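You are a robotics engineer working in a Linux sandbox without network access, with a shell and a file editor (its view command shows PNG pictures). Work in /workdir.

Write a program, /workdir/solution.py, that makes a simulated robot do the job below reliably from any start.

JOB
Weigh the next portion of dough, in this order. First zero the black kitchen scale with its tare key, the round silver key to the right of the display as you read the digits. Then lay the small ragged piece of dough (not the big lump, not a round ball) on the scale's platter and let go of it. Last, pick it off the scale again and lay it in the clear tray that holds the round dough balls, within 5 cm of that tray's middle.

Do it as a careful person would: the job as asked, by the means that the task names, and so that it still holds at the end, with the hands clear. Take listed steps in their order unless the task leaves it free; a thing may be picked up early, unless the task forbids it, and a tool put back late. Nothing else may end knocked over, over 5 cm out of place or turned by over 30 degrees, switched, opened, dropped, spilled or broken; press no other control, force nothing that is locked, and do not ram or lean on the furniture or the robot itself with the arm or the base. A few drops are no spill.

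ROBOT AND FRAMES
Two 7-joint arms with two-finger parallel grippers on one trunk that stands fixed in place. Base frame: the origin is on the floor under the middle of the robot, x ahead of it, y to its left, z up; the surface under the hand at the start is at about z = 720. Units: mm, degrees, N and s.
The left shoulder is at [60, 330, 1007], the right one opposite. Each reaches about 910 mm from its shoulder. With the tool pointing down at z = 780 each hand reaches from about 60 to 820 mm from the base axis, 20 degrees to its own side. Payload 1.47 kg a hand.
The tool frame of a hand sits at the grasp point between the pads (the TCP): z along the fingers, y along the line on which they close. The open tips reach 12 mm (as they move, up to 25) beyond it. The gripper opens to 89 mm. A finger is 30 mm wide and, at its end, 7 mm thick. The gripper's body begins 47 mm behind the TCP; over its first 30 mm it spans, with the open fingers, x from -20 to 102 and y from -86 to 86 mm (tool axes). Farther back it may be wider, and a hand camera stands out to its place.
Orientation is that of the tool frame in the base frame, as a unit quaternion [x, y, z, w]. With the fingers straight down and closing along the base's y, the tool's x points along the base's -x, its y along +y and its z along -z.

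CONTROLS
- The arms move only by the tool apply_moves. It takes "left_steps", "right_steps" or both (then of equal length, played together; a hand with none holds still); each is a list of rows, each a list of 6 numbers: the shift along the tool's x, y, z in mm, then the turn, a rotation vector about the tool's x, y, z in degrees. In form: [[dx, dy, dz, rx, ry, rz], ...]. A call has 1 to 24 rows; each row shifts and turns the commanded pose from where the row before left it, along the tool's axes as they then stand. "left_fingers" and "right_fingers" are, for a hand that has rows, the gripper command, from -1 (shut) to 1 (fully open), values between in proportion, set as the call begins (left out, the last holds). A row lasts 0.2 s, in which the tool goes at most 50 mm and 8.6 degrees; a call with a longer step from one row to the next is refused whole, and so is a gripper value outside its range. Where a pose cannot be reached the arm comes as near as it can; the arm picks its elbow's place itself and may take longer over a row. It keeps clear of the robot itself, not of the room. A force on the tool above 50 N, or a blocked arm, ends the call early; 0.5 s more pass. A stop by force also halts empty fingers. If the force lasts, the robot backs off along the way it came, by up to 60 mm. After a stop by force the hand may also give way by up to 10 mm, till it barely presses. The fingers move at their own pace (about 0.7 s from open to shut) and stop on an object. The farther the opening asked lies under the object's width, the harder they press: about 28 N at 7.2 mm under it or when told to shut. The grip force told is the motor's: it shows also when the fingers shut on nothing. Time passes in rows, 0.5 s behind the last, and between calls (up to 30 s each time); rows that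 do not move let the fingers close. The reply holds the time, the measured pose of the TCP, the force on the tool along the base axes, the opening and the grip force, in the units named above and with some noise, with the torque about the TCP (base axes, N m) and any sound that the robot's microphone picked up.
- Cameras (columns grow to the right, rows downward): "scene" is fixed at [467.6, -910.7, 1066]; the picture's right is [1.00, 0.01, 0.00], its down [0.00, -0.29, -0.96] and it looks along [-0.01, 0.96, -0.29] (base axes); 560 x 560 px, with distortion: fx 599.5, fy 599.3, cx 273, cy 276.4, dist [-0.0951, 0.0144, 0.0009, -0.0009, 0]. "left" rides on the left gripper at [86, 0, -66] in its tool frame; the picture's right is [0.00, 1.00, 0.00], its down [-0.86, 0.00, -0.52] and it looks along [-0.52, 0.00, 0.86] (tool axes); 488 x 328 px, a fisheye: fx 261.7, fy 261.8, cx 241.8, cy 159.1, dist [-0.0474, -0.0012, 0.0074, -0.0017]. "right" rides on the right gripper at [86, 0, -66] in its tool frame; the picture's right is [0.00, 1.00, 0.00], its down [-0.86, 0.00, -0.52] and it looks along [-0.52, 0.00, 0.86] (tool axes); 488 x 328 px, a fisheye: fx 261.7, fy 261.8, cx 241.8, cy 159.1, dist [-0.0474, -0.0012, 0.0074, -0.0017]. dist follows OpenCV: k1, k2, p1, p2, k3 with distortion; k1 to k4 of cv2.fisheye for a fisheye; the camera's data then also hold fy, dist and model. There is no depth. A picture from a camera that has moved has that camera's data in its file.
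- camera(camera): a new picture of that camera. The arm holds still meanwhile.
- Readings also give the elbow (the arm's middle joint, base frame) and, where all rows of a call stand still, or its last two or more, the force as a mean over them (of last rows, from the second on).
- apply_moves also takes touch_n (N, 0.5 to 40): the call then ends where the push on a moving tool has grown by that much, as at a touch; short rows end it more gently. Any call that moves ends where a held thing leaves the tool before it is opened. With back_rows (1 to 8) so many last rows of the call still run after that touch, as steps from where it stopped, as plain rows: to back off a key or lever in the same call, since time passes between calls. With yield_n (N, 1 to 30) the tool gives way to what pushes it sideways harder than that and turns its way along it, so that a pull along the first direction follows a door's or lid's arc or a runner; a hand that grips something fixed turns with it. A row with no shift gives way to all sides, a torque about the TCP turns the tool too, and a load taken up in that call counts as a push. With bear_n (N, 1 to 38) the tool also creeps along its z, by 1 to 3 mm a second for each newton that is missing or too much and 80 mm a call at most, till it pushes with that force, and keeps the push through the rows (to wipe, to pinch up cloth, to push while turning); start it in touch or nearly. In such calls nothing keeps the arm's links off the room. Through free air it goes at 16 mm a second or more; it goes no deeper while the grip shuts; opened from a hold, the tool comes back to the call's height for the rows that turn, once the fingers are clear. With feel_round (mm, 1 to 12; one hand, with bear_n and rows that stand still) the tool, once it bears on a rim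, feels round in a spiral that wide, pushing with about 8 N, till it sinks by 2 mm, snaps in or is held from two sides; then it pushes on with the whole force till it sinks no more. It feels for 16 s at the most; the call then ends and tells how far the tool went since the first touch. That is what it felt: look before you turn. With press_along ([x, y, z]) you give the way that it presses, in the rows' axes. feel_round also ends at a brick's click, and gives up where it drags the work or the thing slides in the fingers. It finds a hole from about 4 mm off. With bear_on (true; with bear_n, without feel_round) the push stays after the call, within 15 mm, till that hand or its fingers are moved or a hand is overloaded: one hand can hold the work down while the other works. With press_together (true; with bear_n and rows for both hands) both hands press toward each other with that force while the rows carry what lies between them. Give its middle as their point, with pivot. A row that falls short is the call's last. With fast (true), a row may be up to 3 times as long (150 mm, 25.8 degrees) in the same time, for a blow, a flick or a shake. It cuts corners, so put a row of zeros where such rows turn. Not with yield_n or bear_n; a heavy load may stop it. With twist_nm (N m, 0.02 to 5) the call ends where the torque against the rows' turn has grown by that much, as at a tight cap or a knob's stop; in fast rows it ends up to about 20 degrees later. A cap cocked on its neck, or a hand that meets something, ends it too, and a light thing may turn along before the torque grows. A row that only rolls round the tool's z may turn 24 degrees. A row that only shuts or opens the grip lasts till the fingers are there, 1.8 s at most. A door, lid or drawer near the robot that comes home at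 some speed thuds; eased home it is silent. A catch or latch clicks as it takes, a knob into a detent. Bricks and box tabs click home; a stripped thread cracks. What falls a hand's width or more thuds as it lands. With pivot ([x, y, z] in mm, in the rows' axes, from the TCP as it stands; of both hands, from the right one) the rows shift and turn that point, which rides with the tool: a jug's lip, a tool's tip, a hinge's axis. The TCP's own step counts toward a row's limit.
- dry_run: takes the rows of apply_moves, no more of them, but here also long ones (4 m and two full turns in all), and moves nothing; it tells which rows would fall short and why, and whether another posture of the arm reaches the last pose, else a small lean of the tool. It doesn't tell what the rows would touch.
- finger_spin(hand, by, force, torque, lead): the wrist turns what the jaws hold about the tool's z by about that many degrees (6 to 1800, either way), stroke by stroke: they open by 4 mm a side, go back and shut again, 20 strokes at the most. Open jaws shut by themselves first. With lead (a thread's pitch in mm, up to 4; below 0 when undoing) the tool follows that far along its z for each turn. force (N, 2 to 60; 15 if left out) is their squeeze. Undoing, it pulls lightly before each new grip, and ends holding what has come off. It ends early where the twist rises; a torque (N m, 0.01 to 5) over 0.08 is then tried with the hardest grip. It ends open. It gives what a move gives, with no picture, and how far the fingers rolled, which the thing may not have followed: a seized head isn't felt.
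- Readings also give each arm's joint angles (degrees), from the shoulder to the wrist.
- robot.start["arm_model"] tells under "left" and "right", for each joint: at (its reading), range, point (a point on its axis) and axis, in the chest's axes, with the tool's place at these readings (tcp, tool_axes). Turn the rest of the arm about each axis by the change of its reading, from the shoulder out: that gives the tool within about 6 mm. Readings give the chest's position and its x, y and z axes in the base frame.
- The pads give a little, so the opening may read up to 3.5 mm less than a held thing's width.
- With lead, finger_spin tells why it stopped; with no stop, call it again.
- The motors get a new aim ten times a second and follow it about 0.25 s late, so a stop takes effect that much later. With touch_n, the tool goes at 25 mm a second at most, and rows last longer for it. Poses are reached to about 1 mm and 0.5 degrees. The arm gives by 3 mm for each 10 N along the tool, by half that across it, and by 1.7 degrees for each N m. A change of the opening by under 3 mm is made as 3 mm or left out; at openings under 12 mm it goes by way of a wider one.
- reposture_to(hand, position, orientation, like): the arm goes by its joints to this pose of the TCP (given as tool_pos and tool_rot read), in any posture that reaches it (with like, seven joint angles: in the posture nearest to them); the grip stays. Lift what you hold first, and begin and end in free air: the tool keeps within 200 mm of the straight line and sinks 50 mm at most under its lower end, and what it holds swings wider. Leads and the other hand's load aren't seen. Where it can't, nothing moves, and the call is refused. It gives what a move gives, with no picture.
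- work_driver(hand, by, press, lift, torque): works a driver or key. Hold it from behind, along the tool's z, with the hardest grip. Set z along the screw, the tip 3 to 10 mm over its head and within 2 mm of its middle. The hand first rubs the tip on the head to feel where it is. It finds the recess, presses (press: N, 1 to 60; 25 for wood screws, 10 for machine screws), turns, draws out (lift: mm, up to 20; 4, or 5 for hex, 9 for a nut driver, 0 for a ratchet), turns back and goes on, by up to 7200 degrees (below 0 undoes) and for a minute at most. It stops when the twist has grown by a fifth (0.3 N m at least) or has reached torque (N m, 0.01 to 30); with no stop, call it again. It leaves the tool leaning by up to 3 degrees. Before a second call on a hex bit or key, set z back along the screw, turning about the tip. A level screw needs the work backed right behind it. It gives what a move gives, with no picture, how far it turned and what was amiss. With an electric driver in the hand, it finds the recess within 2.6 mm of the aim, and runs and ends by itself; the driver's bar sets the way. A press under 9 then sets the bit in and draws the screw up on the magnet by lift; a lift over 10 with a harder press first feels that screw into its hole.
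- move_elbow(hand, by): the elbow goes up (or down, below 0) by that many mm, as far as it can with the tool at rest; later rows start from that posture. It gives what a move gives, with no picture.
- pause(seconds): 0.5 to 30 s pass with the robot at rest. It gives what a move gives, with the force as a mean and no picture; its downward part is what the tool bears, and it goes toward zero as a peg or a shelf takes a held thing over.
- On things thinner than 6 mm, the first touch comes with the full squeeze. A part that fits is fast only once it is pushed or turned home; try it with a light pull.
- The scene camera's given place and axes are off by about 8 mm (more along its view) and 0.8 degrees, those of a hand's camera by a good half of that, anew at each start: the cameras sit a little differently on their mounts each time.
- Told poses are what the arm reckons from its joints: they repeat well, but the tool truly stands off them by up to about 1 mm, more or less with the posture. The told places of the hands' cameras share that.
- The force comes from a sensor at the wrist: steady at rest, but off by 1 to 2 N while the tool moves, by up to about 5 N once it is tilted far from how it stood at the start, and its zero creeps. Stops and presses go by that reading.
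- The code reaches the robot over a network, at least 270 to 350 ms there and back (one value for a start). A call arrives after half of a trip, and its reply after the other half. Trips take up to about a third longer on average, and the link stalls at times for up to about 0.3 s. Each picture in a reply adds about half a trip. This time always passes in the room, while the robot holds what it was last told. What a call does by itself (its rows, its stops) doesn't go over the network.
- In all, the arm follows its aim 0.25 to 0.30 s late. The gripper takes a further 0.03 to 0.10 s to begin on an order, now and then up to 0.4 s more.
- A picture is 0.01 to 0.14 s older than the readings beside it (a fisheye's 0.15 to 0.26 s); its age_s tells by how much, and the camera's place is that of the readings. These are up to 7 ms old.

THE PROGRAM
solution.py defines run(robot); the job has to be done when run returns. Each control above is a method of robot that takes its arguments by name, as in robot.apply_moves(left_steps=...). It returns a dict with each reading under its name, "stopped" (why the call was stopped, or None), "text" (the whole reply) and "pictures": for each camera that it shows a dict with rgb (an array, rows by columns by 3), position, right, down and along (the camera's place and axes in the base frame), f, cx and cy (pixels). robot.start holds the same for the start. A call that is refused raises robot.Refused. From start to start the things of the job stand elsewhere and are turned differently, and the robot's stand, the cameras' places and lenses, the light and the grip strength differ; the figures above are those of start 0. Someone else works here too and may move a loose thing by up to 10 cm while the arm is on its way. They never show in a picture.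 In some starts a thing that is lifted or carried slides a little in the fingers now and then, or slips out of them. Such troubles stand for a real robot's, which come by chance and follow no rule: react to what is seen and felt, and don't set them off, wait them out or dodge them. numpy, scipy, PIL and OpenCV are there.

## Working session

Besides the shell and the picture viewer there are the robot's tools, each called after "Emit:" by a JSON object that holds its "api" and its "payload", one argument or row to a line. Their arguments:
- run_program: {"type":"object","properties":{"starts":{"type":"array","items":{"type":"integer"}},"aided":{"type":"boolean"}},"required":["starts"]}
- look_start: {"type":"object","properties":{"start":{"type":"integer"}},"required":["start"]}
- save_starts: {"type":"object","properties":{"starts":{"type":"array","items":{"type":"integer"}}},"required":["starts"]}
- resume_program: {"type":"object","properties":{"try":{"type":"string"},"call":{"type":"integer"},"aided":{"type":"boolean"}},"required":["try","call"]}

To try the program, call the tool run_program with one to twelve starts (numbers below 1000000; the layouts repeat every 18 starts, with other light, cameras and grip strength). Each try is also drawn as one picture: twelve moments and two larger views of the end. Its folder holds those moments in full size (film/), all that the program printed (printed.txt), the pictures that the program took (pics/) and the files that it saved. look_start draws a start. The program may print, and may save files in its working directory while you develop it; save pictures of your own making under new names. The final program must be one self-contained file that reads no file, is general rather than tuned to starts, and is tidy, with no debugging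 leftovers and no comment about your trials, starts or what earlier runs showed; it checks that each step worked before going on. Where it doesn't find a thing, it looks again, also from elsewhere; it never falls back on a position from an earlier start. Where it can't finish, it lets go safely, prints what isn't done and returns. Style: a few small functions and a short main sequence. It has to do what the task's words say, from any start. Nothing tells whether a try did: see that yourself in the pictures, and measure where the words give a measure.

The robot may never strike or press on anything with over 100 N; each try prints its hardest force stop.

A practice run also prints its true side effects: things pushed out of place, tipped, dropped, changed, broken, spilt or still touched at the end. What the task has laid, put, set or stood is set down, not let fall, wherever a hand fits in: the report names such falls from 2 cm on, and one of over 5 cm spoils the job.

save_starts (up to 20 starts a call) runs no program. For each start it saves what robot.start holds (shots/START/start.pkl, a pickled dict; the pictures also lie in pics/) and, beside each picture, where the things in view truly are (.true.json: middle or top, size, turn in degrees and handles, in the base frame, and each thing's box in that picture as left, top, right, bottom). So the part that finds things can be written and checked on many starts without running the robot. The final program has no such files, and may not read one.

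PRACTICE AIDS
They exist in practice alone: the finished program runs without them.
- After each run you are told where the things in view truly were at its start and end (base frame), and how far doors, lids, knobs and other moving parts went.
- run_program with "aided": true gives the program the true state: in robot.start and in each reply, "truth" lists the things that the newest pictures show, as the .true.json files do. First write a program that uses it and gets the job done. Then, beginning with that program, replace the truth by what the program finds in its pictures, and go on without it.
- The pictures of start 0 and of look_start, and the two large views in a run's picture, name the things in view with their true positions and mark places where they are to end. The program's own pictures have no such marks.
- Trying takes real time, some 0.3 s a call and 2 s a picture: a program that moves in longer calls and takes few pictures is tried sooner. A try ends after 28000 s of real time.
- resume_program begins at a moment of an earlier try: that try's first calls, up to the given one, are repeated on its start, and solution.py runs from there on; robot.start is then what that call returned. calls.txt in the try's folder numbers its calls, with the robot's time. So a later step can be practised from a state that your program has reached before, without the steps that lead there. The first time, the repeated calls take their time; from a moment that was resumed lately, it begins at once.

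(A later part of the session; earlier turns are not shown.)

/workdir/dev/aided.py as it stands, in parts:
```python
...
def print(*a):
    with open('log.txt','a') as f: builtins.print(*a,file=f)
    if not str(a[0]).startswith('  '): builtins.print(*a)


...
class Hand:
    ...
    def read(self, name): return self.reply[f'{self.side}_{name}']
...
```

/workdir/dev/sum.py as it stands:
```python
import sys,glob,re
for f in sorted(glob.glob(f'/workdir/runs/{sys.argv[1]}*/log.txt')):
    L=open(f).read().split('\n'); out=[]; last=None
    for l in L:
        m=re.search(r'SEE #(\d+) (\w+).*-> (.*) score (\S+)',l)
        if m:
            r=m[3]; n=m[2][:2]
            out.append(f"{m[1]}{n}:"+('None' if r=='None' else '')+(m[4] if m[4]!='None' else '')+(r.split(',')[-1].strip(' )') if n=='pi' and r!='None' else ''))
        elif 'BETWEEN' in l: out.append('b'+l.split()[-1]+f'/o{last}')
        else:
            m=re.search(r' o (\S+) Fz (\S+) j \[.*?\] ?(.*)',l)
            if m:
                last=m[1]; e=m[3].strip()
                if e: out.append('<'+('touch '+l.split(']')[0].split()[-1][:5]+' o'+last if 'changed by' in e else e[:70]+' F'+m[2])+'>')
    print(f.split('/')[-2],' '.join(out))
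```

```bash
cd /workdir && python3 dev/sum.py 024; grep -n -A45 "TEST STALE tray" runs/024_start77/log.txt | cut -c1-170; cat dev/d2.py
```

```text
024_start24 0ta:0.894 1ta:0.711 2ta:0.669 3ta:0.634 4ta:0.697 5ta:0.591 <click F10.2> 6pi:35.8 7pi:35.5 8pl:0.884 9pi:27.8 b0.24/o60.1 b0.45/o17.6 b0.47/o17.6 12pl:0.442 b0.42/o17.6 13pl:0.439 <touch 773.2 o17.6> 14pi:27.9 15pl:0.748 16pl:0.895 17pi:31.2 18tr:0.203 19tr:0.244 20pi:25.8 b0.23/o57.7 b0.45/o17.6 b0.17/o17.6 23tr:0.147 b0.15/o17.6 24tr:None0.131 <touch 749.4 o17.6> 25pi:26.7 26tr:0.225 27tr:0.231
024_start29 0ta:1.035 1ta:0.839 2ta:0.663 <click F8.7> 3pi:36.3 4pi:36.4 5pl:1.026 6pi:None 7pi:34.6 8pl:1.108 9pl:0.981 10pi:30.1 <touch 741. o61.5> b0.32/o61.5 b0.58/o19.5 b0.57/o19.5 13pl:0.667 <touch 773.1 o19.5> 14pi:31.8 15pl:0.985 16pi:33.6 17tr:0.139 18tr:0.22 19pi:27.1 b0.31/o58.8 b0.62/o16.5 b0.53/o16.5 22tr:0.168 b0.55/o16.5 23tr:None <touch 749.1 o16.5> 24pi:25.5 25tr:0.218 26tr:0.223
024_start33 0ta:0.763 1ta:0.837 2ta:0.684 <click F7.8> 3pi:36.9 4pi:36.0 5pl:0.874 6pl:0.968 7pi:None 8pi:37.2 9pi:36.9 10pl:0.937 11pl:0.993 12pi:29.9 <touch 741. o62.0> b0.31/o62.0 b0.57/o17.6 b0.57/o17.2 15pl:0.662 <touch 773.4 o17.6> 16pi:29.0 17pl:0.977 18pi:30.2 19tr:None 20tr:0.218 21tr:0.231 22pi:24.5 b0.29/o56.8 b0.65/o16.4 b0.61/o16.4 25tr:None0.122 <touch 748.6 o16.4> 26pi:25.0 27tr:0.224 28tr:0.233 29pi:22.2 <touch 745.6 o54.0> b0.27/o54.0 b0.59/o13.2 b0.58/o12.8 32tr:None0.125 <touch 749.8 o13.2> 33pi:22.7 34tr:0.232
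024_start77 0ta:0.789 1ta:0.738 2ta:0.789 3ta:0.782 4ta:0.746 5ta:0.642 <click F9.1> 6pi:35.8 7pi:34.7 8pl:0.707 9pi:31.5 10pi:32.6 11pi:33.4 12pl:0.898 13pi:28.4 <touch 740.6 o60.8> b0.27/o60.5 b0.5/o18.0 b0.5/o17.5 16pl:0.472 <touch 772.5 o18.0> 17pi:28.4 18pl:0.903 19pi:29.0 20tr:None 21tr:0.151 22tr:0.148 23pi:25.4 b0.36/o56.8 b0.8/o17.2 b0.63/o17.2 26tr:None <touch 757.3 o17.2> 27pi:52.5 28pi:None 29pi:None 30pi:None 31pi:None 32pi:27.1 33pi:None 34pi:None 35pi:None
68: 104.5 TEST STALE tray [ 858. -313.]
69- 109.1 r [523.8 146.2 824.1] yaw -60 o 60.8 Fz 0.0 j [40, 48, 9, 72, -8, 61, -70]  
70- 109.1   SEE #23 piece near [523. 146.] -> (array([531., 147.]), 748.0, 120, 25.4) score None
71- 111.8 r [533.1 147.7 803.5] yaw -60 o 56.8 Fz 0.2 j [40, 51, 9, 69, -8, 61, -71]  
72- 114.6 r [530.  146.7 774. ] yaw -60 o 56.8 Fz 0.3 j [40, 53, 9, 70, -8, 58, -70]  
73- 114.6   BETWEEN #24 0.36
74- 117.4 r [530.1 146.9 773.7] yaw -60 o 17.2 Fz 1.1 j [40, 53, 9, 70, -8, 58, -70]  
75- 118.6 r [530.  146.7 789.6] yaw -60 o 17.2 Fz -0.1 j [40, 51, 9, 71, -8, 58, -70]  
76- 118.6   BETWEEN #25 0.8
77- 125.0 r [ 801.4 -234.   789. ] yaw -61 o 17.2 Fz 0.4 j [4, 57, 5, 65, -9, 42, -108]  
78- 127.6 r [ 859.2 -312.2  790.2] yaw -61 o 17.2 Fz 0.1 j [-1, 73, 7, 38, -8, 49, -117]  
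79- 127.6   BETWEEN #26 0.63
80- 127.6   SEE #26 tray near [ 858. -313.] -> None score None
81- 131.7 r [ 858.7 -312.   757.3] yaw -62 o 17.2 Fz 1.3 j [-1, 78, 7, 34, -8, 49, -116]  stopped in row 13 (right hand): the force on the tool changed by as much as was 
82- 133.1 r [ 858.8 -312.3  757.6] yaw -62 o 47.2 Fz 0.3 j [-1, 78, 7, 34, -8, 49, -116]  
83- 135.8 r [ 857.8 -312.7  824.2] yaw -64 o 47.2 Fz 0.6 j [-2, 67, 7, 43, -8, 49, -114]  
84- 138.3 r [ 738.7 -249.6 1040.8] yaw -29 o 88.5 Fz 0.6 j [-2, 38, 16, 55, -11, 78, -141]  
85- 138.3   SEE #27 piece near [ 858. -313.] -> (array([1092., -328.]), 720.0, 0, 52.5) score None
86- 142.6 r [ 401.4 -431.4 1040.7] yaw -42 o 88.5 Fz 0.2 j [-21, -24, 4, 128, 2, 76, -156]  
87- 145.8 l [ 356.7  118.4 1040.3] yaw 10 o 88.5 Fz 0.3 j [-3, -27, 32, 126, 14, 77, -148]  
88- 145.8   SEE #28 piece near [490 140] -> None score None
89- 149.8 l [ 400.1  428.9 1040.7] yaw 60 o 88.5 Fz 0.5 j [-27, -25, 9, 128, 4, 76, -140]  
90- 152.8 r [ 496.7 -187.5 1041.3] yaw -24 o 88.5 Fz 0.2 j [-5, -4, 22, 109, 2, 75, -140]  
91- 152.8   SEE #29 piece near [ 620 -240] -> None score None
92- 156.6 r [ 400.6 -428.4 1039.3] yaw -48 o 88.5 Fz 0.2 j [-20, -24, 3, 129, 1, 76, -149]  
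93- 158.5 l [ 307.5  253.8 1040.1] yaw 34 o 88.5 Fz 0.4 j [-11, -48, 19, 141, 14, 85, -145]  
94- 158.5   SEE #30 piece near [420 330] -> None score None
95- 161.9 l [ 400.6  429.7 1038.6] yaw 63 o 88.5 Fz 0.1 j [-28, -24, 9, 128, 4, 76, -137]  
96- 165.3 r [ 284.7 -118.5 1040.5] yaw -1 o 88.5 Fz 0.3 j [5, -40, 28, 135, 18, 82, -154]  
97- 165.3   SEE #31 piece near [ 420 -120] -> None score None
98- 169.6 r [ 633.3  -30.8 1040.1] yaw -30 o 88.5 Fz 0.3 j [12, 40, 31, 53, -20, 89, -114]  
99- 169.6   SEE #32 piece near [ 750 -100] -> (array([1079., -289.]), 720.0, 85, 27.1) score None
100- 174.4 r [ 401.  -430.1 1039.6] yaw -38 o 88.5 Fz 0.5 j [-27, -24, 9, 128, 4, 76, -162]  
101- 178.0 l [ 266.6   70.3 1040.9] yaw -4 o 88.5 Fz 0.1 j [5, -37, 35, 131, 21, 81, -153]  
102- 178.0   SEE #33 piece near [400  60] -> None score None
103- 182.4 l [ 610.   198.6 1040.4] yaw 49 o 88.5 Fz 0.2 j [-12, 20, 32, 82, -11, 81, -111]  
104- 182.4   SEE #34 piece near [700 300] -> None score None
105- 186.5 l [ 401.3  429.8 1039.4] yaw 49 o 88.5 Fz 0.0 j [-32, -25, 13, 128, 5, 76, -152]  
106- 188.7 r [ 467.8 -351.7 1039.7] yaw -48 o 88.5 Fz 0.3 j [-26, -15, 21, 119, 5, 75, -140]  
107- 188.7   SEE #35 piece near [ 560 -450] -> None score None
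import pickle,cv2,numpy as np,sys,glob
sys.path.insert(0,'/workdir/dev')
from data import tile
def load2(run):
    D=pickle.load(open(f'/workdir/runs/{run}/data2.pkl','rb'))
    for d in D: d['pic']['rgb']=cv2.imdecode(d['pic']['png'],1); d['run']=run
    return D
if __name__=='__main__':
    ims=[]
    for a in sys.argv[2:]:
        run,idx=a.split(':'); D=load2(run)
        for i in idx.split(','):
            d=D[int(i)]; im=d['pic']['rgb'].copy(); cv2.putText(im,f"{run} #{i} {d['tag']}",(60,14),0,.45,(255,255,0),1); ims.append(im)
    tile(ims,int(sys.argv[1]))
```

```bash
cd /workdir && python3 dev/d2.py 3 024_start77:26,27,29 024_start33:25,26,32 024_start24:23,24 024_start29:22
```

```text
(no output)
```

View /tmp/m.png

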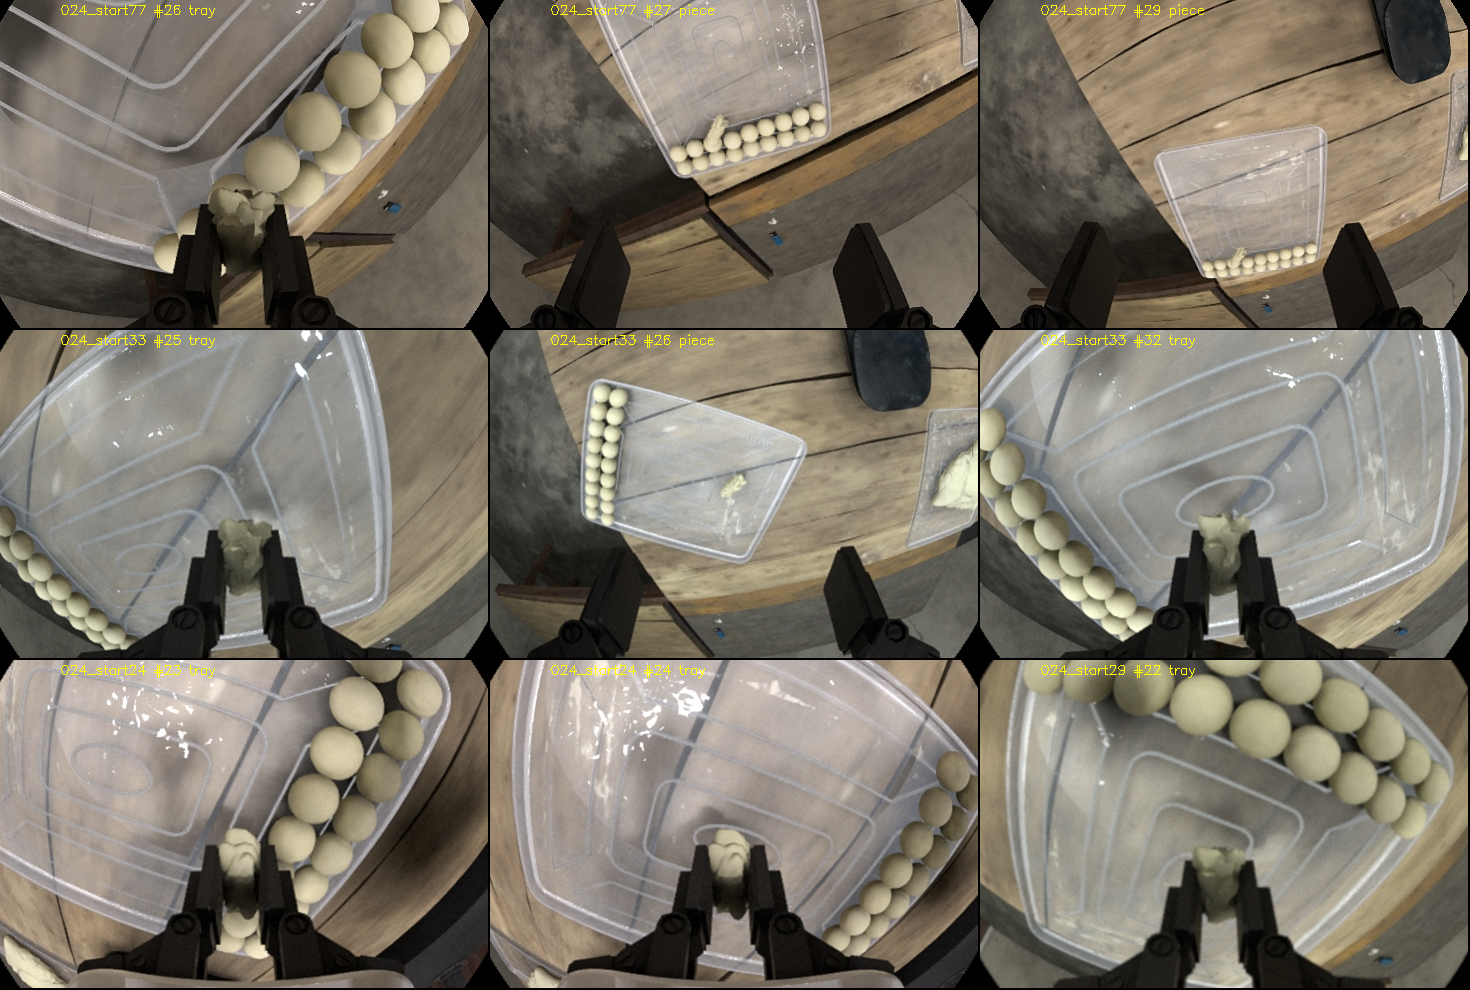

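```bash
cd /workdir && cp dev/final.py solution.py && python3 -c "
import ast;ast.parse(open('solution.py').read())
print([(s,s%18) for s in [90009,180010,270011,360012,450013,540014,630015,720016,810017,900005,990006,18000]])"; (python3 -m pyflakes solution.py || true) 2>&1 | tail -3; grep -nE "open\(|pickle|truth|_log|TEST" solution.py; wc -l solution.py
```

```text
[(90009, 9), (180010, 10), (270011, 11), (360012, 12), (450013, 13), (540014, 14), (630015, 15), (720016, 16), (810017, 17), (900005, 5), (990006, 6), (18000, 0)]
python3.13: No module named pyflakes
477 solution.py
```

Emit:
{"api": "run_program", "payload": {
  "starts": [90009,180010,270011,360012,450013,540014,630015,720016,810017,900005,990006,18000]
}}

```text
start 90009: the program ran to its end; ended at 125 s after 66 calls; force stops 0; side effects: none; picture: runs/025_start90009/film.png
truly, at the start (base frame, mm): tare key middle [427.0, 3.0, 741.0], slid to -0.0 (shut 0.0, open 2.0); torn dough piece middle [499.0, 222.0, 727.0]; scale platter top [530.0, 50.0, 748.0], turned -90.0 degrees; free part of the ball tray top [637.0, -378.0, 723.0], turned 98.0 degrees; power key middle [427.0, 97.0, 741.0], slid to -0.0 (shut 0.0, open 2.0); kitchen scale middle [500.0, 50.0, 734.0], turned -90.0 degrees; ball tray middle [672.0, -373.0, 728.0], turned 98.0 degrees; dough ball middle [772.0, -237.0, 735.0]; dough ball middle [778.0, -267.0, 735.0]; dough ball middle [784.0, -296.0, 735.0]; dough ball middle [789.0, -326.0, 735.0]; dough ball middle [794.0, -355.0, 735.0]; dough ball middle [807.0, -233.0, 735.0]; dough ball middle [812.0, -263.0, 735.0]; dough ball middle [817.0, -293.0, 734.0]; dough ball middle [799.0, -384.0, 735.0]
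truly, at the end (base frame, mm): tare key middle [432.0, 8.0, 741.0], slid to -0.0 (shut 0.0, open 2.0); torn dough piece middle [499.0, 222.0, 727.0]; scale platter top [535.0, 55.0, 748.0], turned -90.0 degrees; free part of the ball tray top [637.0, -378.0, 723.0], turned 98.0 degrees; kitchen scale middle [505.0, 55.0, 734.0], turned -90.0 degrees; power key middle [432.0, 102.0, 741.0], slid to -0.0 (shut 0.0, open 2.0); dough ball middle [772.0, -237.0, 735.0]; dough ball middle [778.0, -267.0, 735.0]; ball tray middle [672.0, -373.0, 728.0], turned 98.0 degrees; dough ball middle [807.0, -233.0, 735.0]
truly, parts that move: tare key slides from 0 (shut) to 2 (open) mm: -0 at the start, -0 to -0 on the way, -0 at the end; power key slides from 0 (shut) to 2 (open) mm: -0 at the start, -0 to -0 on the way, -0 at the end
Not done: tare the scale; lay the piece on the platter; lay the piece in the tray (the tare key did not click).

start 180010: the program ran to its end; ended at 109 s after 64 calls; force stops 0; side effects: none; picture: runs/025_start180010/film.png
truly, at the start (base frame, mm): tare key middle [377.0, 53.0, 741.0], slid to -0.0 (shut 0.0, open 2.0); torn dough piece middle [449.0, 272.0, 727.0]; scale platter top [480.0, 100.0, 748.0], turned -90.0 degrees; free part of the ball tray top [604.0, -306.0, 723.0], turned 71.0 degrees; power key middle [377.0, 147.0, 741.0], slid to -0.0 (shut 0.0, open 2.0); kitchen scale middle [450.0, 100.0, 734.0], turned -90.0 degrees; dough lump middle [746.0, 355.0, 746.0]; dough tray middle [753.0, 324.0, 728.0], turned 88.0 degrees; ball tray middle [637.0, -317.0, 728.0], turned 71.0 degrees
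truly, at the end (base frame, mm): tare key middle [377.0, 53.0, 741.0], slid to -0.0 (shut 0.0, open 2.0); torn dough piece middle [627.0, -331.0, 732.0]; scale platter top [481.0, 100.0, 748.0], turned -90.0 degrees; free part of the ball tray top [604.0, -306.0, 723.0], turned 71.0 degrees; ball tray middle [637.0, -317.0, 728.0], turned 71.0 degrees; dough ball middle [763.0, -327.0, 735.0]; dough ball middle [772.0, -298.0, 735.0]; dough ball middle [755.0, -355.0, 735.0]; dough ball middle [779.0, -269.0, 735.0]; dough ball middle [745.0, -384.0, 735.0]; dough ball middle [787.0, -240.0, 735.0]; dough ball middle [736.0, -412.0, 735.0]; power key middle [377.0, 147.0, 741.0], slid to -0.0 (shut 0.0, open 2.0); dough ball middle [727.0, -441.0, 735.0]; dough ball middle [792.0, -338.0, 734.0]; dough ball middle [784.0, -366.0, 735.0]
truly, parts that move: tare key slides from 0 (shut) to 2 (open) mm: -0 at the start, -0 to 1.5 on the way, -0 at the end; power key slides from 0 (shut) to 2 (open) mm: -0 at the start, -0 to -0 on the way, -0 at the end
Done: the scale was tared, and the piece was weighed and lies in the tray.

start 270011: the program ran to its end; ended at 106 s after 60 calls; force stops 0; side effects: none; picture: runs/025_start270011/film.png
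truly, at the start (base frame, mm): tare key middle [377.0, 103.0, 741.0], slid to -0.0 (shut 0.0, open 2.0); torn dough piece middle [449.0, 322.0, 727.0]; scale platter top [480.0, 150.0, 748.0], turned -90.0 degrees; free part of the ball tray top [736.0, -263.0, 723.0], turned -174.0 degrees; dough ball middle [601.0, -122.0, 735.0]; dough ball middle [600.0, -87.0, 735.0]; dough ball middle [632.0, -118.0, 735.0]; dough ball middle [629.0, -83.0, 735.0]; power key middle [377.0, 197.0, 741.0], slid to -0.0 (shut 0.0, open 2.0); dough ball middle [661.0, -113.0, 735.0]; dough ball middle [660.0, -80.0, 734.0]; kitchen scale middle [450.0, 150.0, 734.0], turned -90.0 degrees; dough ball middle [691.0, -109.0, 735.0]; dough ball middle [689.0, -78.0, 734.0]; dough ball middle [720.0, -105.0, 735.0]; dough ball middle [718.0, -74.0, 735.0]
truly, at the end (base frame, mm): tare key middle [377.0, 103.0, 741.0], slid to -0.0 (shut 0.0, open 2.0); torn dough piece middle [735.0, -229.0, 732.0]; scale platter top [481.0, 150.0, 748.0], turned -90.0 degrees; free part of the ball tray top [736.0, -263.0, 723.0], turned -174.0 degrees; dough ball middle [601.0, -122.0, 735.0]; dough ball middle [632.0, -118.0, 735.0]; dough ball middle [661.0, -113.0, 735.0]; dough ball middle [600.0, -87.0, 735.0]; dough ball middle [629.0, -83.0, 735.0]; dough ball middle [691.0, -109.0, 735.0]; dough ball middle [660.0, -80.0, 734.0]; dough ball middle [689.0, -77.0, 734.0]; dough ball middle [720.0, -105.0, 735.0]; ball tray middle [733.0, -228.0, 728.0], turned -174.0 degrees; dough ball middle [718.0, -74.0, 735.0]; dough ball middle [750.0, -101.0, 735.0]
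truly, parts that move: tare key slides from 0 (shut) to 2 (open) mm: -0 at the start, -0 to 1.5 on the way, -0 at the end; power key slides from 0 (shut) to 2 (open) mm: -0 at the start, -0 to -0 on the way, -0 at the end
Done: the scale was tared, and the piece was weighed and lies in the tray.

start 360012: the program ran to its end; ended at 114 s after 62 calls; force stops 0; side effects: none; picture: runs/025_start360012/film.png
truly, at the start (base frame, mm): tare key middle [377.0, 53.0, 741.0], slid to -0.0 (shut 0.0, open 2.0); torn dough piece middle [449.0, 272.0, 727.0]; scale platter top [480.0, 100.0, 748.0], turned -90.0 degrees; free part of the ball tray top [671.0, -334.0, 723.0], turned 174.0 degrees; dough ball middle [566.0, -170.0, 735.0]; dough ball middle [571.0, -135.0, 735.0]; dough ball middle [596.0, -171.0, 735.0]; dough ball middle [600.0, -137.0, 735.0]; dough ball middle [626.0, -172.0, 735.0]; dough ball middle [631.0, -139.0, 734.0]; dough ball middle [656.0, -174.0, 735.0]; dough ball middle [660.0, -143.0, 734.0]; dough ball middle [685.0, -176.0, 735.0]; dough ball middle [690.0, -145.0, 735.0]; dough ball middle [715.0, -178.0, 735.0]; dough ball middle [720.0, -148.0, 735.0]
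truly, at the end (base frame, mm): tare key middle [377.0, 53.0, 741.0], slid to -0.0 (shut 0.0, open 2.0); torn dough piece middle [672.0, -295.0, 732.0]; scale platter top [481.0, 100.0, 748.0], turned -90.0 degrees; free part of the ball tray top [671.0, -334.0, 723.0], turned 174.0 degrees; dough ball middle [566.0, -170.0, 735.0]; dough ball middle [596.0, -171.0, 735.0]; dough ball middle [626.0, -172.0, 735.0]; dough ball middle [571.0, -135.0, 735.0]; dough ball middle [600.0, -137.0, 735.0]; dough ball middle [656.0, -174.0, 735.0]; dough ball middle [631.0, -139.0, 734.0]; dough ball middle [660.0, -143.0, 734.0]; dough ball middle [685.0, -176.0, 735.0]; ball tray middle [674.0, -299.0, 728.0], turned 174.0 degrees; dough ball middle [690.0, -145.0, 735.0]; dough ball middle [715.0, -178.0, 735.0]
truly, parts that move: tare key slides from 0 (shut) to 2 (open) mm: -0 at the start, -0 to 1.5 on the way, -0 at the end; power key slides from 0 (shut) to 2 (open) mm: -0 at the start, -0 to -0 on the way, -0 at the end
Done: the scale was tared, and the piece was weighed and lies in the tray.

start 450013: the program ran to its end; ended at 106 s after 62 calls; force stops 0; side effects: none; picture: runs/025_start450013/film.png
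truly, at the start (base frame, mm): tare key middle [377.0, 53.0, 741.0], slid to -0.0 (shut 0.0, open 2.0); torn dough piece middle [449.0, 272.0, 727.0]; scale platter top [480.0, 100.0, 748.0], turned -90.0 degrees; free part of the ball tray top [652.0, -257.0, 723.0], turned 106.0 degrees; power key middle [377.0, 147.0, 741.0], slid to -0.0 (shut 0.0, open 2.0); kitchen scale middle [450.0, 100.0, 734.0], turned -90.0 degrees; ball tray middle [686.0, -248.0, 728.0], turned 106.0 degrees; dough ball middle [767.0, -100.0, 735.0]; dough ball middle [777.0, -129.0, 735.0]; dough ball middle [787.0, -157.0, 735.0]; dough ball middle [796.0, -185.0, 735.0]; dough ball middle [801.0, -92.0, 735.0]; dough ball middle [810.0, -120.0, 735.0]; dough ball middle [805.0, -213.0, 735.0]; dough ball middle [819.0, -149.0, 734.0]; dough ball middle [826.0, -178.0, 734.0]
truly, at the end (base frame, mm): tare key middle [377.0, 53.0, 741.0], slid to -0.0 (shut 0.0, open 2.0); torn dough piece middle [685.0, -247.0, 731.0]; scale platter top [481.0, 100.0, 748.0], turned -90.0 degrees; free part of the ball tray top [652.0, -257.0, 723.0], turned 106.0 degrees; ball tray middle [686.0, -248.0, 728.0], turned 106.0 degrees; dough ball middle [777.0, -129.0, 735.0]; dough ball middle [767.0, -100.0, 735.0]; dough ball middle [787.0, -157.0, 735.0]; dough ball middle [796.0, -185.0, 735.0]; dough ball middle [805.0, -213.0, 735.0]; dough ball middle [813.0, -242.0, 735.0]; dough ball middle [810.0, -120.0, 735.0]; dough ball middle [801.0, -92.0, 735.0]; dough ball middle [819.0, -149.0, 734.0]; dough ball middle [826.0, -178.0, 734.0]; dough ball middle [822.0, -271.0, 735.0]
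truly, parts that move: tare key slides from 0 (shut) to 2 (open) mm: -0 at the start, -0 to 1.5 on the way, -0 at the end; power key slides from 0 (shut) to 2 (open) mm: -0 at the start, -0 to -0 on the way, -0 at the end
Done: the scale was tared, and the piece was weighed and lies in the tray.

start 540014: the program ran to its end; ended at 108 s after 60 calls; force stops 0; side effects: none; picture: runs/025_start540014/film.png
truly, at the start (base frame, mm): tare key middle [377.0, 103.0, 741.0], slid to -0.0 (shut 0.0, open 2.0); torn dough piece middle [449.0, 322.0, 727.0]; scale platter top [480.0, 150.0, 748.0], turned -90.0 degrees; free part of the ball tray top [687.0, -301.0, 723.0], turned 179.0 degrees; power key middle [377.0, 197.0, 741.0], slid to -0.0 (shut 0.0, open 2.0); kitchen scale middle [450.0, 150.0, 734.0], turned -90.0 degrees; dough ball middle [568.0, -146.0, 735.0]; dough ball middle [570.0, -111.0, 735.0]; dough ball middle [598.0, -145.0, 735.0]; dough ball middle [600.0, -111.0, 735.0]; dough ball middle [628.0, -143.0, 735.0]; dough ball middle [630.0, -111.0, 734.0]; dough ball middle [658.0, -143.0, 735.0]; dough ball middle [659.0, -112.0, 734.0]; dough ball middle [688.0, -142.0, 735.0]; dough ball middle [689.0, -111.0, 735.0]
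truly, at the end (base frame, mm): tare key middle [378.0, 103.0, 741.0], slid to -0.0 (shut 0.0, open 2.0); torn dough piece middle [685.0, -270.0, 732.0]; scale platter top [481.0, 150.0, 748.0], turned -90.0 degrees; free part of the ball tray top [687.0, -301.0, 723.0], turned 179.0 degrees; dough ball middle [568.0, -146.0, 735.0]; dough ball middle [598.0, -145.0, 735.0]; dough ball middle [570.0, -111.0, 735.0]; dough ball middle [628.0, -143.0, 735.0]; dough ball middle [600.0, -111.0, 735.0]; dough ball middle [658.0, -143.0, 735.0]; dough ball middle [630.0, -111.0, 734.0]; dough ball middle [659.0, -112.0, 734.0]; dough ball middle [688.0, -142.0, 735.0]; dough ball middle [689.0, -111.0, 735.0]; ball tray middle [687.0, -266.0, 728.0], turned 179.0 degrees; dough ball middle [718.0, -142.0, 735.0]
truly, parts that move: tare key slides from 0 (shut) to 2 (open) mm: -0 at the start, -0 to 1.5 on the way, -0 at the end; power key slides from 0 (shut) to 2 (open) mm: -0 at the start, -0 to -0 on the way, -0 at the end
Done: the scale was tared, and the piece was weighed and lies in the tray.

start 630015: the program ran to its end; ended at 107 s after 64 calls; force stops 0; side effects: none; picture: runs/025_start630015/film.png
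truly, at the start (base frame, mm): tare key middle [427.0, 53.0, 741.0], slid to -0.0 (shut 0.0, open 2.0); torn dough piece middle [499.0, 272.0, 727.0]; scale platter top [530.0, 100.0, 748.0], turned -90.0 degrees; free part of the ball tray top [681.0, -261.0, 723.0], turned -33.0 degrees; kitchen scale middle [500.0, 100.0, 734.0], turned -90.0 degrees; power key middle [427.0, 147.0, 741.0], slid to -0.0 (shut 0.0, open 2.0); dough lump middle [796.0, 355.0, 746.0]; dough tray middle [803.0, 324.0, 728.0], turned 88.0 degrees; dough ball middle [495.0, -330.0, 735.0]; dough ball middle [520.0, -346.0, 735.0]; dough ball middle [477.0, -354.0, 735.0]; dough ball middle [545.0, -363.0, 735.0]; dough ball middle [502.0, -371.0, 735.0]; ball tray middle [662.0, -291.0, 728.0], turned -33.0 degrees; dough ball middle [527.0, -388.0, 735.0]; dough ball middle [570.0, -379.0, 735.0]
truly, at the end (base frame, mm): tare key middle [428.0, 53.0, 741.0], slid to -0.0 (shut 0.0, open 2.0); torn dough piece middle [652.0, -302.0, 732.0]; scale platter top [531.0, 100.0, 748.0], turned -90.0 degrees; free part of the ball tray top [681.0, -261.0, 723.0], turned -33.0 degrees; dough ball middle [495.0, -330.0, 735.0]; dough ball middle [520.0, -346.0, 735.0]; dough ball middle [545.0, -363.0, 735.0]; dough ball middle [477.0, -354.0, 735.0]; dough ball middle [502.0, -371.0, 735.0]; dough ball middle [570.0, -379.0, 735.0]; dough ball middle [527.0, -388.0, 735.0]; ball tray middle [662.0, -291.0, 728.0], turned -33.0 degrees; dough ball middle [595.0, -395.0, 735.0]; dough ball middle [552.0, -404.0, 735.0]; dough ball middle [577.0, -420.0, 735.0]; dough ball middle [620.0, -410.0, 735.0]
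truly, parts that move: tare key slides from 0 (shut) to 2 (open) mm: -0 at the start, -0 to 1.5 on the way, -0 at the end; power key slides from 0 (shut) to 2 (open) mm: -0 at the start, -0 to -0 on the way, -0 at the end
Done: the scale was tared, and the piece was weighed and lies in the tray.

start 720016: the program ran to its end; ended at 118 s after 63 calls; force stops 0; side effects: none; picture: runs/025_start720016/film.png
truly, at the start (base frame, mm): tare key middle [377.0, -47.0, 741.0], slid to -0.0 (shut 0.0, open 2.0); torn dough piece middle [449.0, 172.0, 727.0]; scale platter top [480.0, 0.0, 748.0], turned -90.0 degrees; free part of the ball tray top [661.0, -276.0, 723.0], turned -95.0 degrees; dough ball middle [477.0, -199.0, 735.0]; dough ball middle [480.0, -170.0, 735.0]; dough ball middle [474.0, -229.0, 735.0]; dough ball middle [483.0, -140.0, 735.0]; dough ball middle [507.0, -203.0, 735.0]; dough ball middle [510.0, -173.0, 735.0]; dough ball middle [472.0, -259.0, 735.0]; dough ball middle [505.0, -233.0, 735.0]; dough ball middle [513.0, -144.0, 735.0]; power key middle [377.0, 47.0, 741.0], slid to -0.0 (shut 0.0, open 2.0); dough ball middle [503.0, -263.0, 735.0]; dough ball middle [470.0, -289.0, 734.0]
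truly, at the end (base frame, mm): tare key middle [381.0, -43.0, 741.0], slid to -0.0 (shut 0.0, open 2.0); torn dough piece middle [449.0, 172.0, 727.0]; scale platter top [485.0, 4.0, 748.0], turned -90.0 degrees; free part of the ball tray top [661.0, -276.0, 723.0], turned -95.0 degrees; power key middle [382.0, 51.0, 741.0], slid to -0.0 (shut 0.0, open 2.0); kitchen scale middle [455.0, 4.0, 734.0], turned -90.0 degrees; dough ball middle [483.0, -140.0, 735.0]; dough ball middle [480.0, -170.0, 735.0]; dough ball middle [513.0, -144.0, 735.0]; dough ball middle [477.0, -199.0, 735.0]; dough ball middle [510.0, -173.0, 735.0]; dough ball middle [507.0, -203.0, 735.0]; dough ball middle [474.0, -229.0, 735.0]; dough ball middle [505.0, -233.0, 735.0]; dough ball middle [472.0, -259.0, 735.0]; dough ball middle [503.0, -263.0, 735.0]
truly, parts that move: tare key slides from 0 (shut) to 2 (open) mm: -0 at the start, -0 to -0 on the way, -0 at the end; power key slides from 0 (shut) to 2 (open) mm: -0 at the start, -0 to -0 on the way, -0 at the end
Not done: tare the scale; lay the piece on the platter; lay the piece in the tray (the tare key did not click).

start 810017: the program ran to its end; ended at 107 s after 62 calls; force stops 0; side effects: none; picture: runs/025_start810017/film.png
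truly, at the start (base frame, mm): tare key middle [377.0, 103.0, 741.0], slid to -0.0 (shut 0.0, open 2.0); torn dough piece middle [449.0, 322.0, 727.0]; scale platter top [481.0, 150.0, 748.0], turned -90.0 degrees; free part of the ball tray top [798.0, -175.0, 723.0], turned -19.0 degrees; power key middle [377.0, 197.0, 741.0], slid to -0.0 (shut 0.0, open 2.0); kitchen scale middle [451.0, 150.0, 734.0], turned -90.0 degrees; dough lump middle [746.0, 405.0, 746.0]; dough ball middle [633.0, -286.0, 735.0]; dough ball middle [622.0, -314.0, 735.0]; dough tray middle [753.0, 374.0, 728.0], turned 88.0 degrees; dough ball middle [661.0, -296.0, 735.0]; dough ball middle [650.0, -324.0, 735.0]; dough ball middle [689.0, -306.0, 735.0]; dough ball middle [678.0, -334.0, 735.0]; dough ball middle [717.0, -315.0, 735.0]; dough ball middle [706.0, -344.0, 735.0]
truly, at the end (base frame, mm): tare key middle [377.0, 103.0, 741.0], slid to -0.0 (shut 0.0, open 2.0); torn dough piece middle [779.0, -221.0, 732.0]; scale platter top [481.0, 150.0, 748.0], turned -90.0 degrees; free part of the ball tray top [798.0, -175.0, 723.0], turned -19.0 degrees; dough ball middle [633.0, -286.0, 735.0]; dough ball middle [661.0, -296.0, 735.0]; dough ball middle [689.0, -306.0, 735.0]; dough ball middle [622.0, -314.0, 735.0]; dough ball middle [650.0, -324.0, 735.0]; dough ball middle [717.0, -315.0, 735.0]; dough ball middle [678.0, -334.0, 735.0]; ball tray middle [786.0, -208.0, 728.0], turned -19.0 degrees; dough ball middle [706.0, -344.0, 735.0]; dough ball middle [746.0, -325.0, 735.0]; dough ball middle [734.0, -354.0, 735.0]; dough ball middle [774.0, -334.0, 735.0]
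truly, parts that move: tare key slides from 0 (shut) to 2 (open) mm: -0 at the start, -0 to 1.5 on the way, -0 at the end; power key slides from 0 (shut) to 2 (open) mm: -0 at the start, -0 to -0 on the way, -0 at the end
Done: the scale was tared, and the piece was weighed and lies in the tray.

start 900005: the program ran to its end; ended at 111 s after 64 calls; force stops 0; side effects: none; picture: runs/025_start900005/film.png
truly, at the start (base frame, mm): tare key middle [427.0, 103.0, 741.0], slid to -0.0 (shut 0.0, open 2.0); torn dough piece middle [499.0, 322.0, 727.0]; scale platter top [530.0, 150.0, 748.0], turned -90.0 degrees; free part of the ball tray top [739.0, -235.0, 723.0], turned 78.0 degrees; power key middle [427.0, 197.0, 741.0], slid to -0.0 (shut 0.0, open 2.0); ball tray middle [773.0, -243.0, 728.0], turned 78.0 degrees; kitchen scale middle [500.0, 150.0, 734.0], turned -90.0 degrees; dough ball middle [909.0, -179.0, 735.0]; dough ball middle [905.0, -209.0, 735.0]; dough ball middle [913.0, -149.0, 735.0]; dough ball middle [899.0, -238.0, 735.0]; dough ball middle [894.0, -267.0, 735.0]; dough ball middle [888.0, -297.0, 735.0]; dough ball middle [883.0, -326.0, 735.0]; dough ball middle [936.0, -217.0, 734.0]; dough ball middle [942.0, -187.0, 735.0]
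truly, at the end (base frame, mm): tare key middle [427.0, 103.0, 741.0], slid to -0.0 (shut 0.0, open 2.0); torn dough piece middle [776.0, -237.0, 731.0]; scale platter top [531.0, 150.0, 748.0], turned -90.0 degrees; free part of the ball tray top [739.0, -235.0, 723.0], turned 78.0 degrees; ball tray middle [773.0, -243.0, 728.0], turned 78.0 degrees; power key middle [427.0, 197.0, 741.0], slid to -0.0 (shut 0.0, open 2.0); dough ball middle [899.0, -238.0, 735.0]; dough ball middle [894.0, -267.0, 735.0]; dough ball middle [905.0, -209.0, 735.0]; dough ball middle [909.0, -179.0, 735.0]; dough ball middle [888.0, -297.0, 735.0]; dough ball middle [883.0, -326.0, 735.0]; dough ball middle [913.0, -149.0, 735.0]; dough ball middle [876.0, -355.0, 735.0]; dough ball middle [930.0, -245.0, 734.0]; dough ball middle [924.0, -275.0, 735.0]
truly, parts that move: tare key slides from 0 (shut) to 2 (open) mm: -0 at the start, -0 to 1.5 on the way, -0 at the end; power key slides from 0 (shut) to 2 (open) mm: -0 at the start, -0 to -0 on the way, -0 at the end
Done: the scale was tared, and the piece was weighed and lies in the tray.

start 990006: the program ran to its end; ended at 107 s after 60 calls; force stops 0; side effects: none; picture: runs/025_start990006/film.png
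truly, at the start (base frame, mm): tare key middle [377.0, 103.0, 741.0], slid to -0.0 (shut 0.0, open 2.0); torn dough piece middle [449.0, 322.0, 727.0]; scale platter top [481.0, 150.0, 748.0], turned -90.0 degrees; free part of the ball tray top [602.0, -150.0, 723.0], turned -87.0 degrees; dough ball middle [440.0, -100.0, 735.0]; dough ball middle [442.0, -130.0, 735.0]; dough ball middle [438.0, -70.0, 735.0]; ball tray middle [567.0, -152.0, 728.0], turned -87.0 degrees; dough ball middle [444.0, -160.0, 735.0]; dough ball middle [436.0, -40.0, 735.0]; dough ball middle [409.0, -100.0, 735.0]; dough ball middle [446.0, -189.0, 735.0]; dough ball middle [411.0, -130.0, 735.0]; dough ball middle [408.0, -71.0, 735.0]; dough ball middle [413.0, -160.0, 735.0]; dough ball middle [406.0, -41.0, 735.0]
truly, at the end (base frame, mm): tare key middle [378.0, 103.0, 741.0], slid to -0.0 (shut 0.0, open 2.0); torn dough piece middle [565.0, -157.0, 732.0]; scale platter top [481.0, 150.0, 748.0], turned -90.0 degrees; free part of the ball tray top [602.0, -150.0, 723.0], turned -87.0 degrees; dough ball middle [440.0, -100.0, 735.0]; dough ball middle [442.0, -130.0, 735.0]; dough ball middle [411.0, -130.0, 735.0]; dough ball middle [409.0, -100.0, 735.0]; dough ball middle [444.0, -160.0, 735.0]; dough ball middle [438.0, -70.0, 735.0]; dough ball middle [413.0, -160.0, 735.0]; dough ball middle [408.0, -71.0, 735.0]; dough ball middle [446.0, -189.0, 735.0]; dough ball middle [436.0, -40.0, 735.0]; dough ball middle [415.0, -190.0, 734.0]; dough ball middle [406.0, -41.0, 735.0]
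truly, parts that move: tare key slides from 0 (shut) to 2 (open) mm: -0 at the start, -0 to 1.5 on the way, -0 at the end; power key slides from 0 (shut) to 2 (open) mm: -0 at the start, -0 to -0 on the way, -0 at the end
Done: the scale was tared, and the piece was weighed and lies in the tray.

start 18000: the program ran to its end; ended at 107 s after 60 calls; force stops 0; side effects: none; picture: runs/025_start18000/film.png
truly, at the start (base frame, mm): tare key middle [377.0, 103.0, 741.0], slid to -0.0 (shut 0.0, open 2.0); torn dough piece middle [449.0, 322.0, 727.0]; scale platter top [481.0, 150.0, 748.0], turned -90.0 degrees; free part of the ball tray top [520.0, -226.0, 723.0], turned 79.0 degrees; power key middle [377.0, 197.0, 741.0], slid to -0.0 (shut 0.0, open 2.0); kitchen scale middle [451.0, 150.0, 734.0], turned -90.0 degrees; ball tray middle [554.0, -233.0, 728.0], turned 79.0 degrees; dough ball middle [693.0, -138.0, 735.0]; dough ball middle [689.0, -168.0, 735.0]; dough ball middle [685.0, -198.0, 735.0]; dough ball middle [680.0, -228.0, 735.0]; dough ball middle [728.0, -147.0, 735.0]; dough ball middle [722.0, -176.0, 735.0]; dough ball middle [675.0, -257.0, 735.0]; dough ball middle [717.0, -206.0, 734.0]; dough ball middle [711.0, -234.0, 734.0]
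truly, at the end (base frame, mm): tare key middle [377.0, 103.0, 741.0], slid to -0.0 (shut 0.0, open 2.0); torn dough piece middle [553.0, -232.0, 733.0]; scale platter top [481.0, 150.0, 748.0], turned -90.0 degrees; free part of the ball tray top [520.0, -226.0, 723.0], turned 79.0 degrees; ball tray middle [554.0, -233.0, 728.0], turned 79.0 degrees; power key middle [377.0, 197.0, 741.0], slid to -0.0 (shut 0.0, open 2.0); dough ball middle [680.0, -228.0, 735.0]; dough ball middle [685.0, -198.0, 735.0]; dough ball middle [675.0, -257.0, 735.0]; dough ball middle [689.0, -168.0, 735.0]; dough ball middle [670.0, -286.0, 735.0]; dough ball middle [693.0, -138.0, 735.0]; dough ball middle [664.0, -315.0, 735.0]; dough ball middle [658.0, -345.0, 735.0]; dough ball middle [711.0, -234.0, 734.0]; dough ball middle [717.0, -206.0, 734.0]
truly, parts that move: tare key slides from 0 (shut) to 2 (open) mm: -0 at the start, -0 to 1.5 on the way, -0 at the end; power key slides from 0 (shut) to 2 (open) mm: -0 at the start, -0 to -0 on the way, -0 at the end
Done: the scale was tared, and the piece was weighed and lies in the tray.
```

```bash
cd /workdir && ls runs/025_start90009 runs/025_start90009/pics | head -40; head -24 runs/025_start90009/calls.txt | cut -c1-260; echo; head -24 runs/025_start720016/calls.txt | cut -c1-260; echo; head -24 runs/016_start9/log.txt | cut -c1-200; head -24 runs/016_start16/log.txt | cut -c1-200
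```

```text
runs/025_start90009:
calls.txt
film
film.png
pics
printed.txt
solution.py

runs/025_start90009/pics:
000_left.json
000_left.png
000_right.json
000_right.png
000_scene.json
000_scene.png
007_left.json
007_left.png
011_right.json
011_right.png
014_right.json
014_right.png
020_right.json
020_right.png
023_right.json
023_right.png
029_right.json
029_right.png
032_right.json
032_right.png
038_right.json
038_right.png
041_right.json
041_right.png
047_right.json
047_right.png
050_right.json
050_right.png
056_right.json
056_right.png
059_right.json
1 1.3 s apply_moves
2 3.0 s reposture_to
3 4.3 s apply_moves
4 7.8 s reposture_to
5 11.0 s apply_moves
6 11.4 s camera
7 15.5 s apply_moves
8 19.4 s apply_moves
9 19.8 s camera
10 22.9 s apply_moves
11 23.2 s camera
12 25.4 s apply_moves
13 28.7 s apply_moves
14 30.0 s apply_moves
15 33.1 s apply_moves
16 33.4 s camera
17 36.7 s apply_moves
18 37.0 s camera
19 39.1 s apply_moves
20 41.7 s apply_moves
21 43.0 s apply_moves
22 45.3 s apply_moves
23 45.6 s camera
24 49.0 s apply_moves

1 1.1 s apply_moves
2 4.4 s reposture_to
3 5.5 s apply_moves
4 8.3 s reposture_to
5 11.0 s apply_moves
6 11.3 s camera
7 15.4 s apply_moves
8 18.3 s apply_moves
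9 18.6 s camera
10 21.8 s apply_moves
11 22.1 s camera
12 24.2 s apply_moves
13 26.6 s apply_moves
14 27.9 s apply_moves
15 30.2 s apply_moves
16 30.5 s camera
17 33.6 s apply_moves
18 33.9 s camera
19 36.0 s apply_moves
20 38.5 s apply_moves
21 39.7 s apply_moves
22 42.0 s apply_moves
23 42.3 s camera
24 45.4 s apply_moves

   0.0 l [575.9 208.2 958.3] yaw -0 o 88.7 Fz 0.0 j [129, -40, -97, 101, -42, 77, -139]  
   0.0 r [ 553.2 -280.9  960. ] yaw 0 o 88.7 Fz 0.0 j [112, -38, -90, 110, -39, 75, -146]  
   1.5 l [ 576.2  207.8 1040.6] yaw -0 o 88.7 Fz -0.1 j [131, -37, -93, 90, -37, 88, -142]  
   5.4 l [ 399.7  430.2 1039.1] yaw 55 o 88.7 Fz 0.0 j [-10, -24, -5, 129, -2, 76, -139]  
   6.9 r [ 552.6 -281.1 1040.7] yaw 0 o 88.7 Fz -0.2 j [111, -35, -84, 99, -35, 85, -149]  
  10.4 r [ 400.1 -430.1 1040. ] yaw -55 o 88.7 Fz 0.3 j [-10, -24, -5, 128, -2, 76, -139]  
  13.7 l [ 400.9  132.1 1040.6] yaw 5 o 88.7 Fz -0.2 j [12, -17, 16, 122, 4, 75, -149]  
  13.7   SEE #0 tare key near [490 140] -> (array([431.,   4.]), 742.0, 1, 0.0) score 0.94
  16.6 l [ 340.3   15.  1040.2] yaw -7 o 88.7 Fz 0.2 j [21, -12, 25, 117, 5, 74, -143]  
  16.6   SEE #1 tare key near [431.   4.] -> (array([430.,   4.]), 742.0, 0, 0.0) score 0.774
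  20.7 l [429.6   2.5 852.1] yaw -0 o 0.0 Fz 0.3 j [19, 14, 23, 120, -7, 47, -134]  
  20.7   SEE #2 tare key near [430.   4.] -> (array([432.,   4.]), 742.0, 2, 0.0) score 0.575
  23.1 l [432.5   3.6 776.1] yaw 0 o 0.0 Fz 0.3 j [21, 24, 20, 123, -14, 36, -129]  
  25.4 l [432.    4.  764.6] yaw 0 o 0.0 Fz 4.0 j [22, 25, 20, 123, -15, 34, -128] click 
  26.8 l [430.5   4.6 817.6] yaw 0 o 0.0 Fz 0.2 j [19, 18, 23, 122, -11, 42, -131]  
  29.2 l [ 402.   142.9 1039.5] yaw -1 o 88.7 Fz -0.1 j [10, -18, 16, 123, 6, 75, -157]  
  29.2   SEE #3 piece near [490 140] -> (array([500., 224.]), 720.0, 120, 34.6) score None
  31.5 l [ 417.   189.7 1039.4] yaw 22 o 88.7 Fz -0.2 j [5, -19, 14, 124, 5, 75, -141]  
  31.5   SEE #4 piece near [500. 224.] -> (array([501., 224.]), 720.0, 125, 34.3) score None
  33.6 l [ 401.5  122.6 1040.2] yaw 11 o 88.7 Fz 0.2 j [10, -16, 19, 121, 5, 75, -142]  
  33.6   SEE #5 platter near [490 140] -> (array([533.,  52.]), 748.0, 0, 0.0) score 0.935
  36.4 l [ 443.4   43.2 1039.9] yaw 5 o 88.7 Fz 0.1 j [13, 0, 24, 105, 0, 75, -138]  
  36.4   SEE #6 platter near [533.  52.] -> (array([534.,  52.]), 748.0, 0, 0.0) score 1.084
  41.7 l [500.6 223.7 797. ] yaw 125 o 66.0 Fz 0.5 j [5, 13, 9, 132, -3, 35, -39]  
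   0.0 l [488.4 215.3 953.1] yaw 0 o 88.8 Fz 0.0 j [99, -22, -77, 123, -24, 65, -146]  
   0.0 r [ 410.2 -214.3 1021.4] yaw 0 o 88.8 Fz 0.0 j [78, -35, -48, 128, -26, 78, -138]  
   1.3 l [ 488.2  215.1 1040.8] yaw 0 o 88.8 Fz 0.5 j [94, -24, -67, 112, -22, 79, -147]  
   4.4 l [ 399.6  429.9 1039.5] yaw 55 o 88.8 Fz 0.3 j [-10, -25, -5, 129, -2, 76, -139]  
   5.5 r [ 410.1 -214.7 1039.9] yaw 0 o 88.8 Fz -0.2 j [78, -35, -46, 125, -25, 81, -139]  
   8.3 r [ 400.  -429.9 1039.5] yaw -55 o 88.8 Fz 0.2 j [-11, -24, -5, 128, -2, 76, -140]  
  11.6 l [ 400.5  134.7 1041.3] yaw 4 o 88.8 Fz 0.0 j [13, -18, 15, 122, 5, 75, -150]  
  11.6   SEE #0 tare key near [490 140] -> (array([383., -42.]), 742.0, 0, 0.0) score 1.001
  15.9 l [ 401.1  428.7 1041.6] yaw 51 o 88.8 Fz 0.2 j [-8, -24, -7, 128, -3, 76, -142]  
  19.6 r [ 295.9  -62.8 1039.7] yaw 13 o 88.8 Fz 0.2 j [21, -26, 22, 128, 10, 77, -154]  
  19.6   SEE #1 tare key near [383. -42.] -> (array([382., -52.]), 742.0, 3, 0.0) score 0.691
  22.8 r [382.7 -51.6 852.8] yaw 1 o 0.0 Fz 0.3 j [16, 2, 24, 136, -1, 43, -139]  
  22.8   SEE #2 tare key near [382. -52.] -> (array([380., -51.]), 742.0, 2, 0.0) score 0.635
  25.2 r [379.6 -52.  775. ] yaw 1 o 0.0 Fz 0.3 j [18, 13, 22, 138, -10, 30, -132]  
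  27.4 r [380.8 -51.3 765.1] yaw 1 o 0.0 Fz 5.8 j [18, 15, 22, 138, -11, 28, -132] click 
  29.5 r [380.  -49.7 817.8] yaw 1 o 0.0 Fz 0.1 j [16, 7, 25, 137, -4, 37, -137]  
  32.9 r [ 399.8 -429.  1041.9] yaw -44 o 0.0 Fz -0.1 j [-11, -24, -4, 128, -2, 76, -150]  
  36.2 l [ 400.8  135.3 1038.3] yaw 4 o 88.8 Fz -0.1 j [14, -17, 14, 122, 4, 75, -150]  
  36.2   SEE #3 piece near [490 140] -> (array([453., 175.]), 720.0, 120, 33.6) score None
  38.9 l [ 364.7  154.7 1040.7] yaw 12 o 88.8 Fz 0.2 j [12, -26, 15, 129, 7, 76, -145]  
  38.9   SEE #4 piece near [453. 175.] -> (array([452., 175.]), 720.0, 125, 33.7) score None
  41.0 l [ 402.3  119.8 1039.3] yaw 13 o 88.8 Fz 0.3 j [11, -16, 18, 120, 5, 75, -140]  
  41.0   SEE #5 platter near [490 140] -> (array([486.,   5.]), 748.0, 0, 0.0) score 1.031
  44.4 l [ 396.8   10.4 1040.8] yaw -3 o 88.8 Fz 0.1 j [18, -3, 25, 108, 2, 75, -141]  
```

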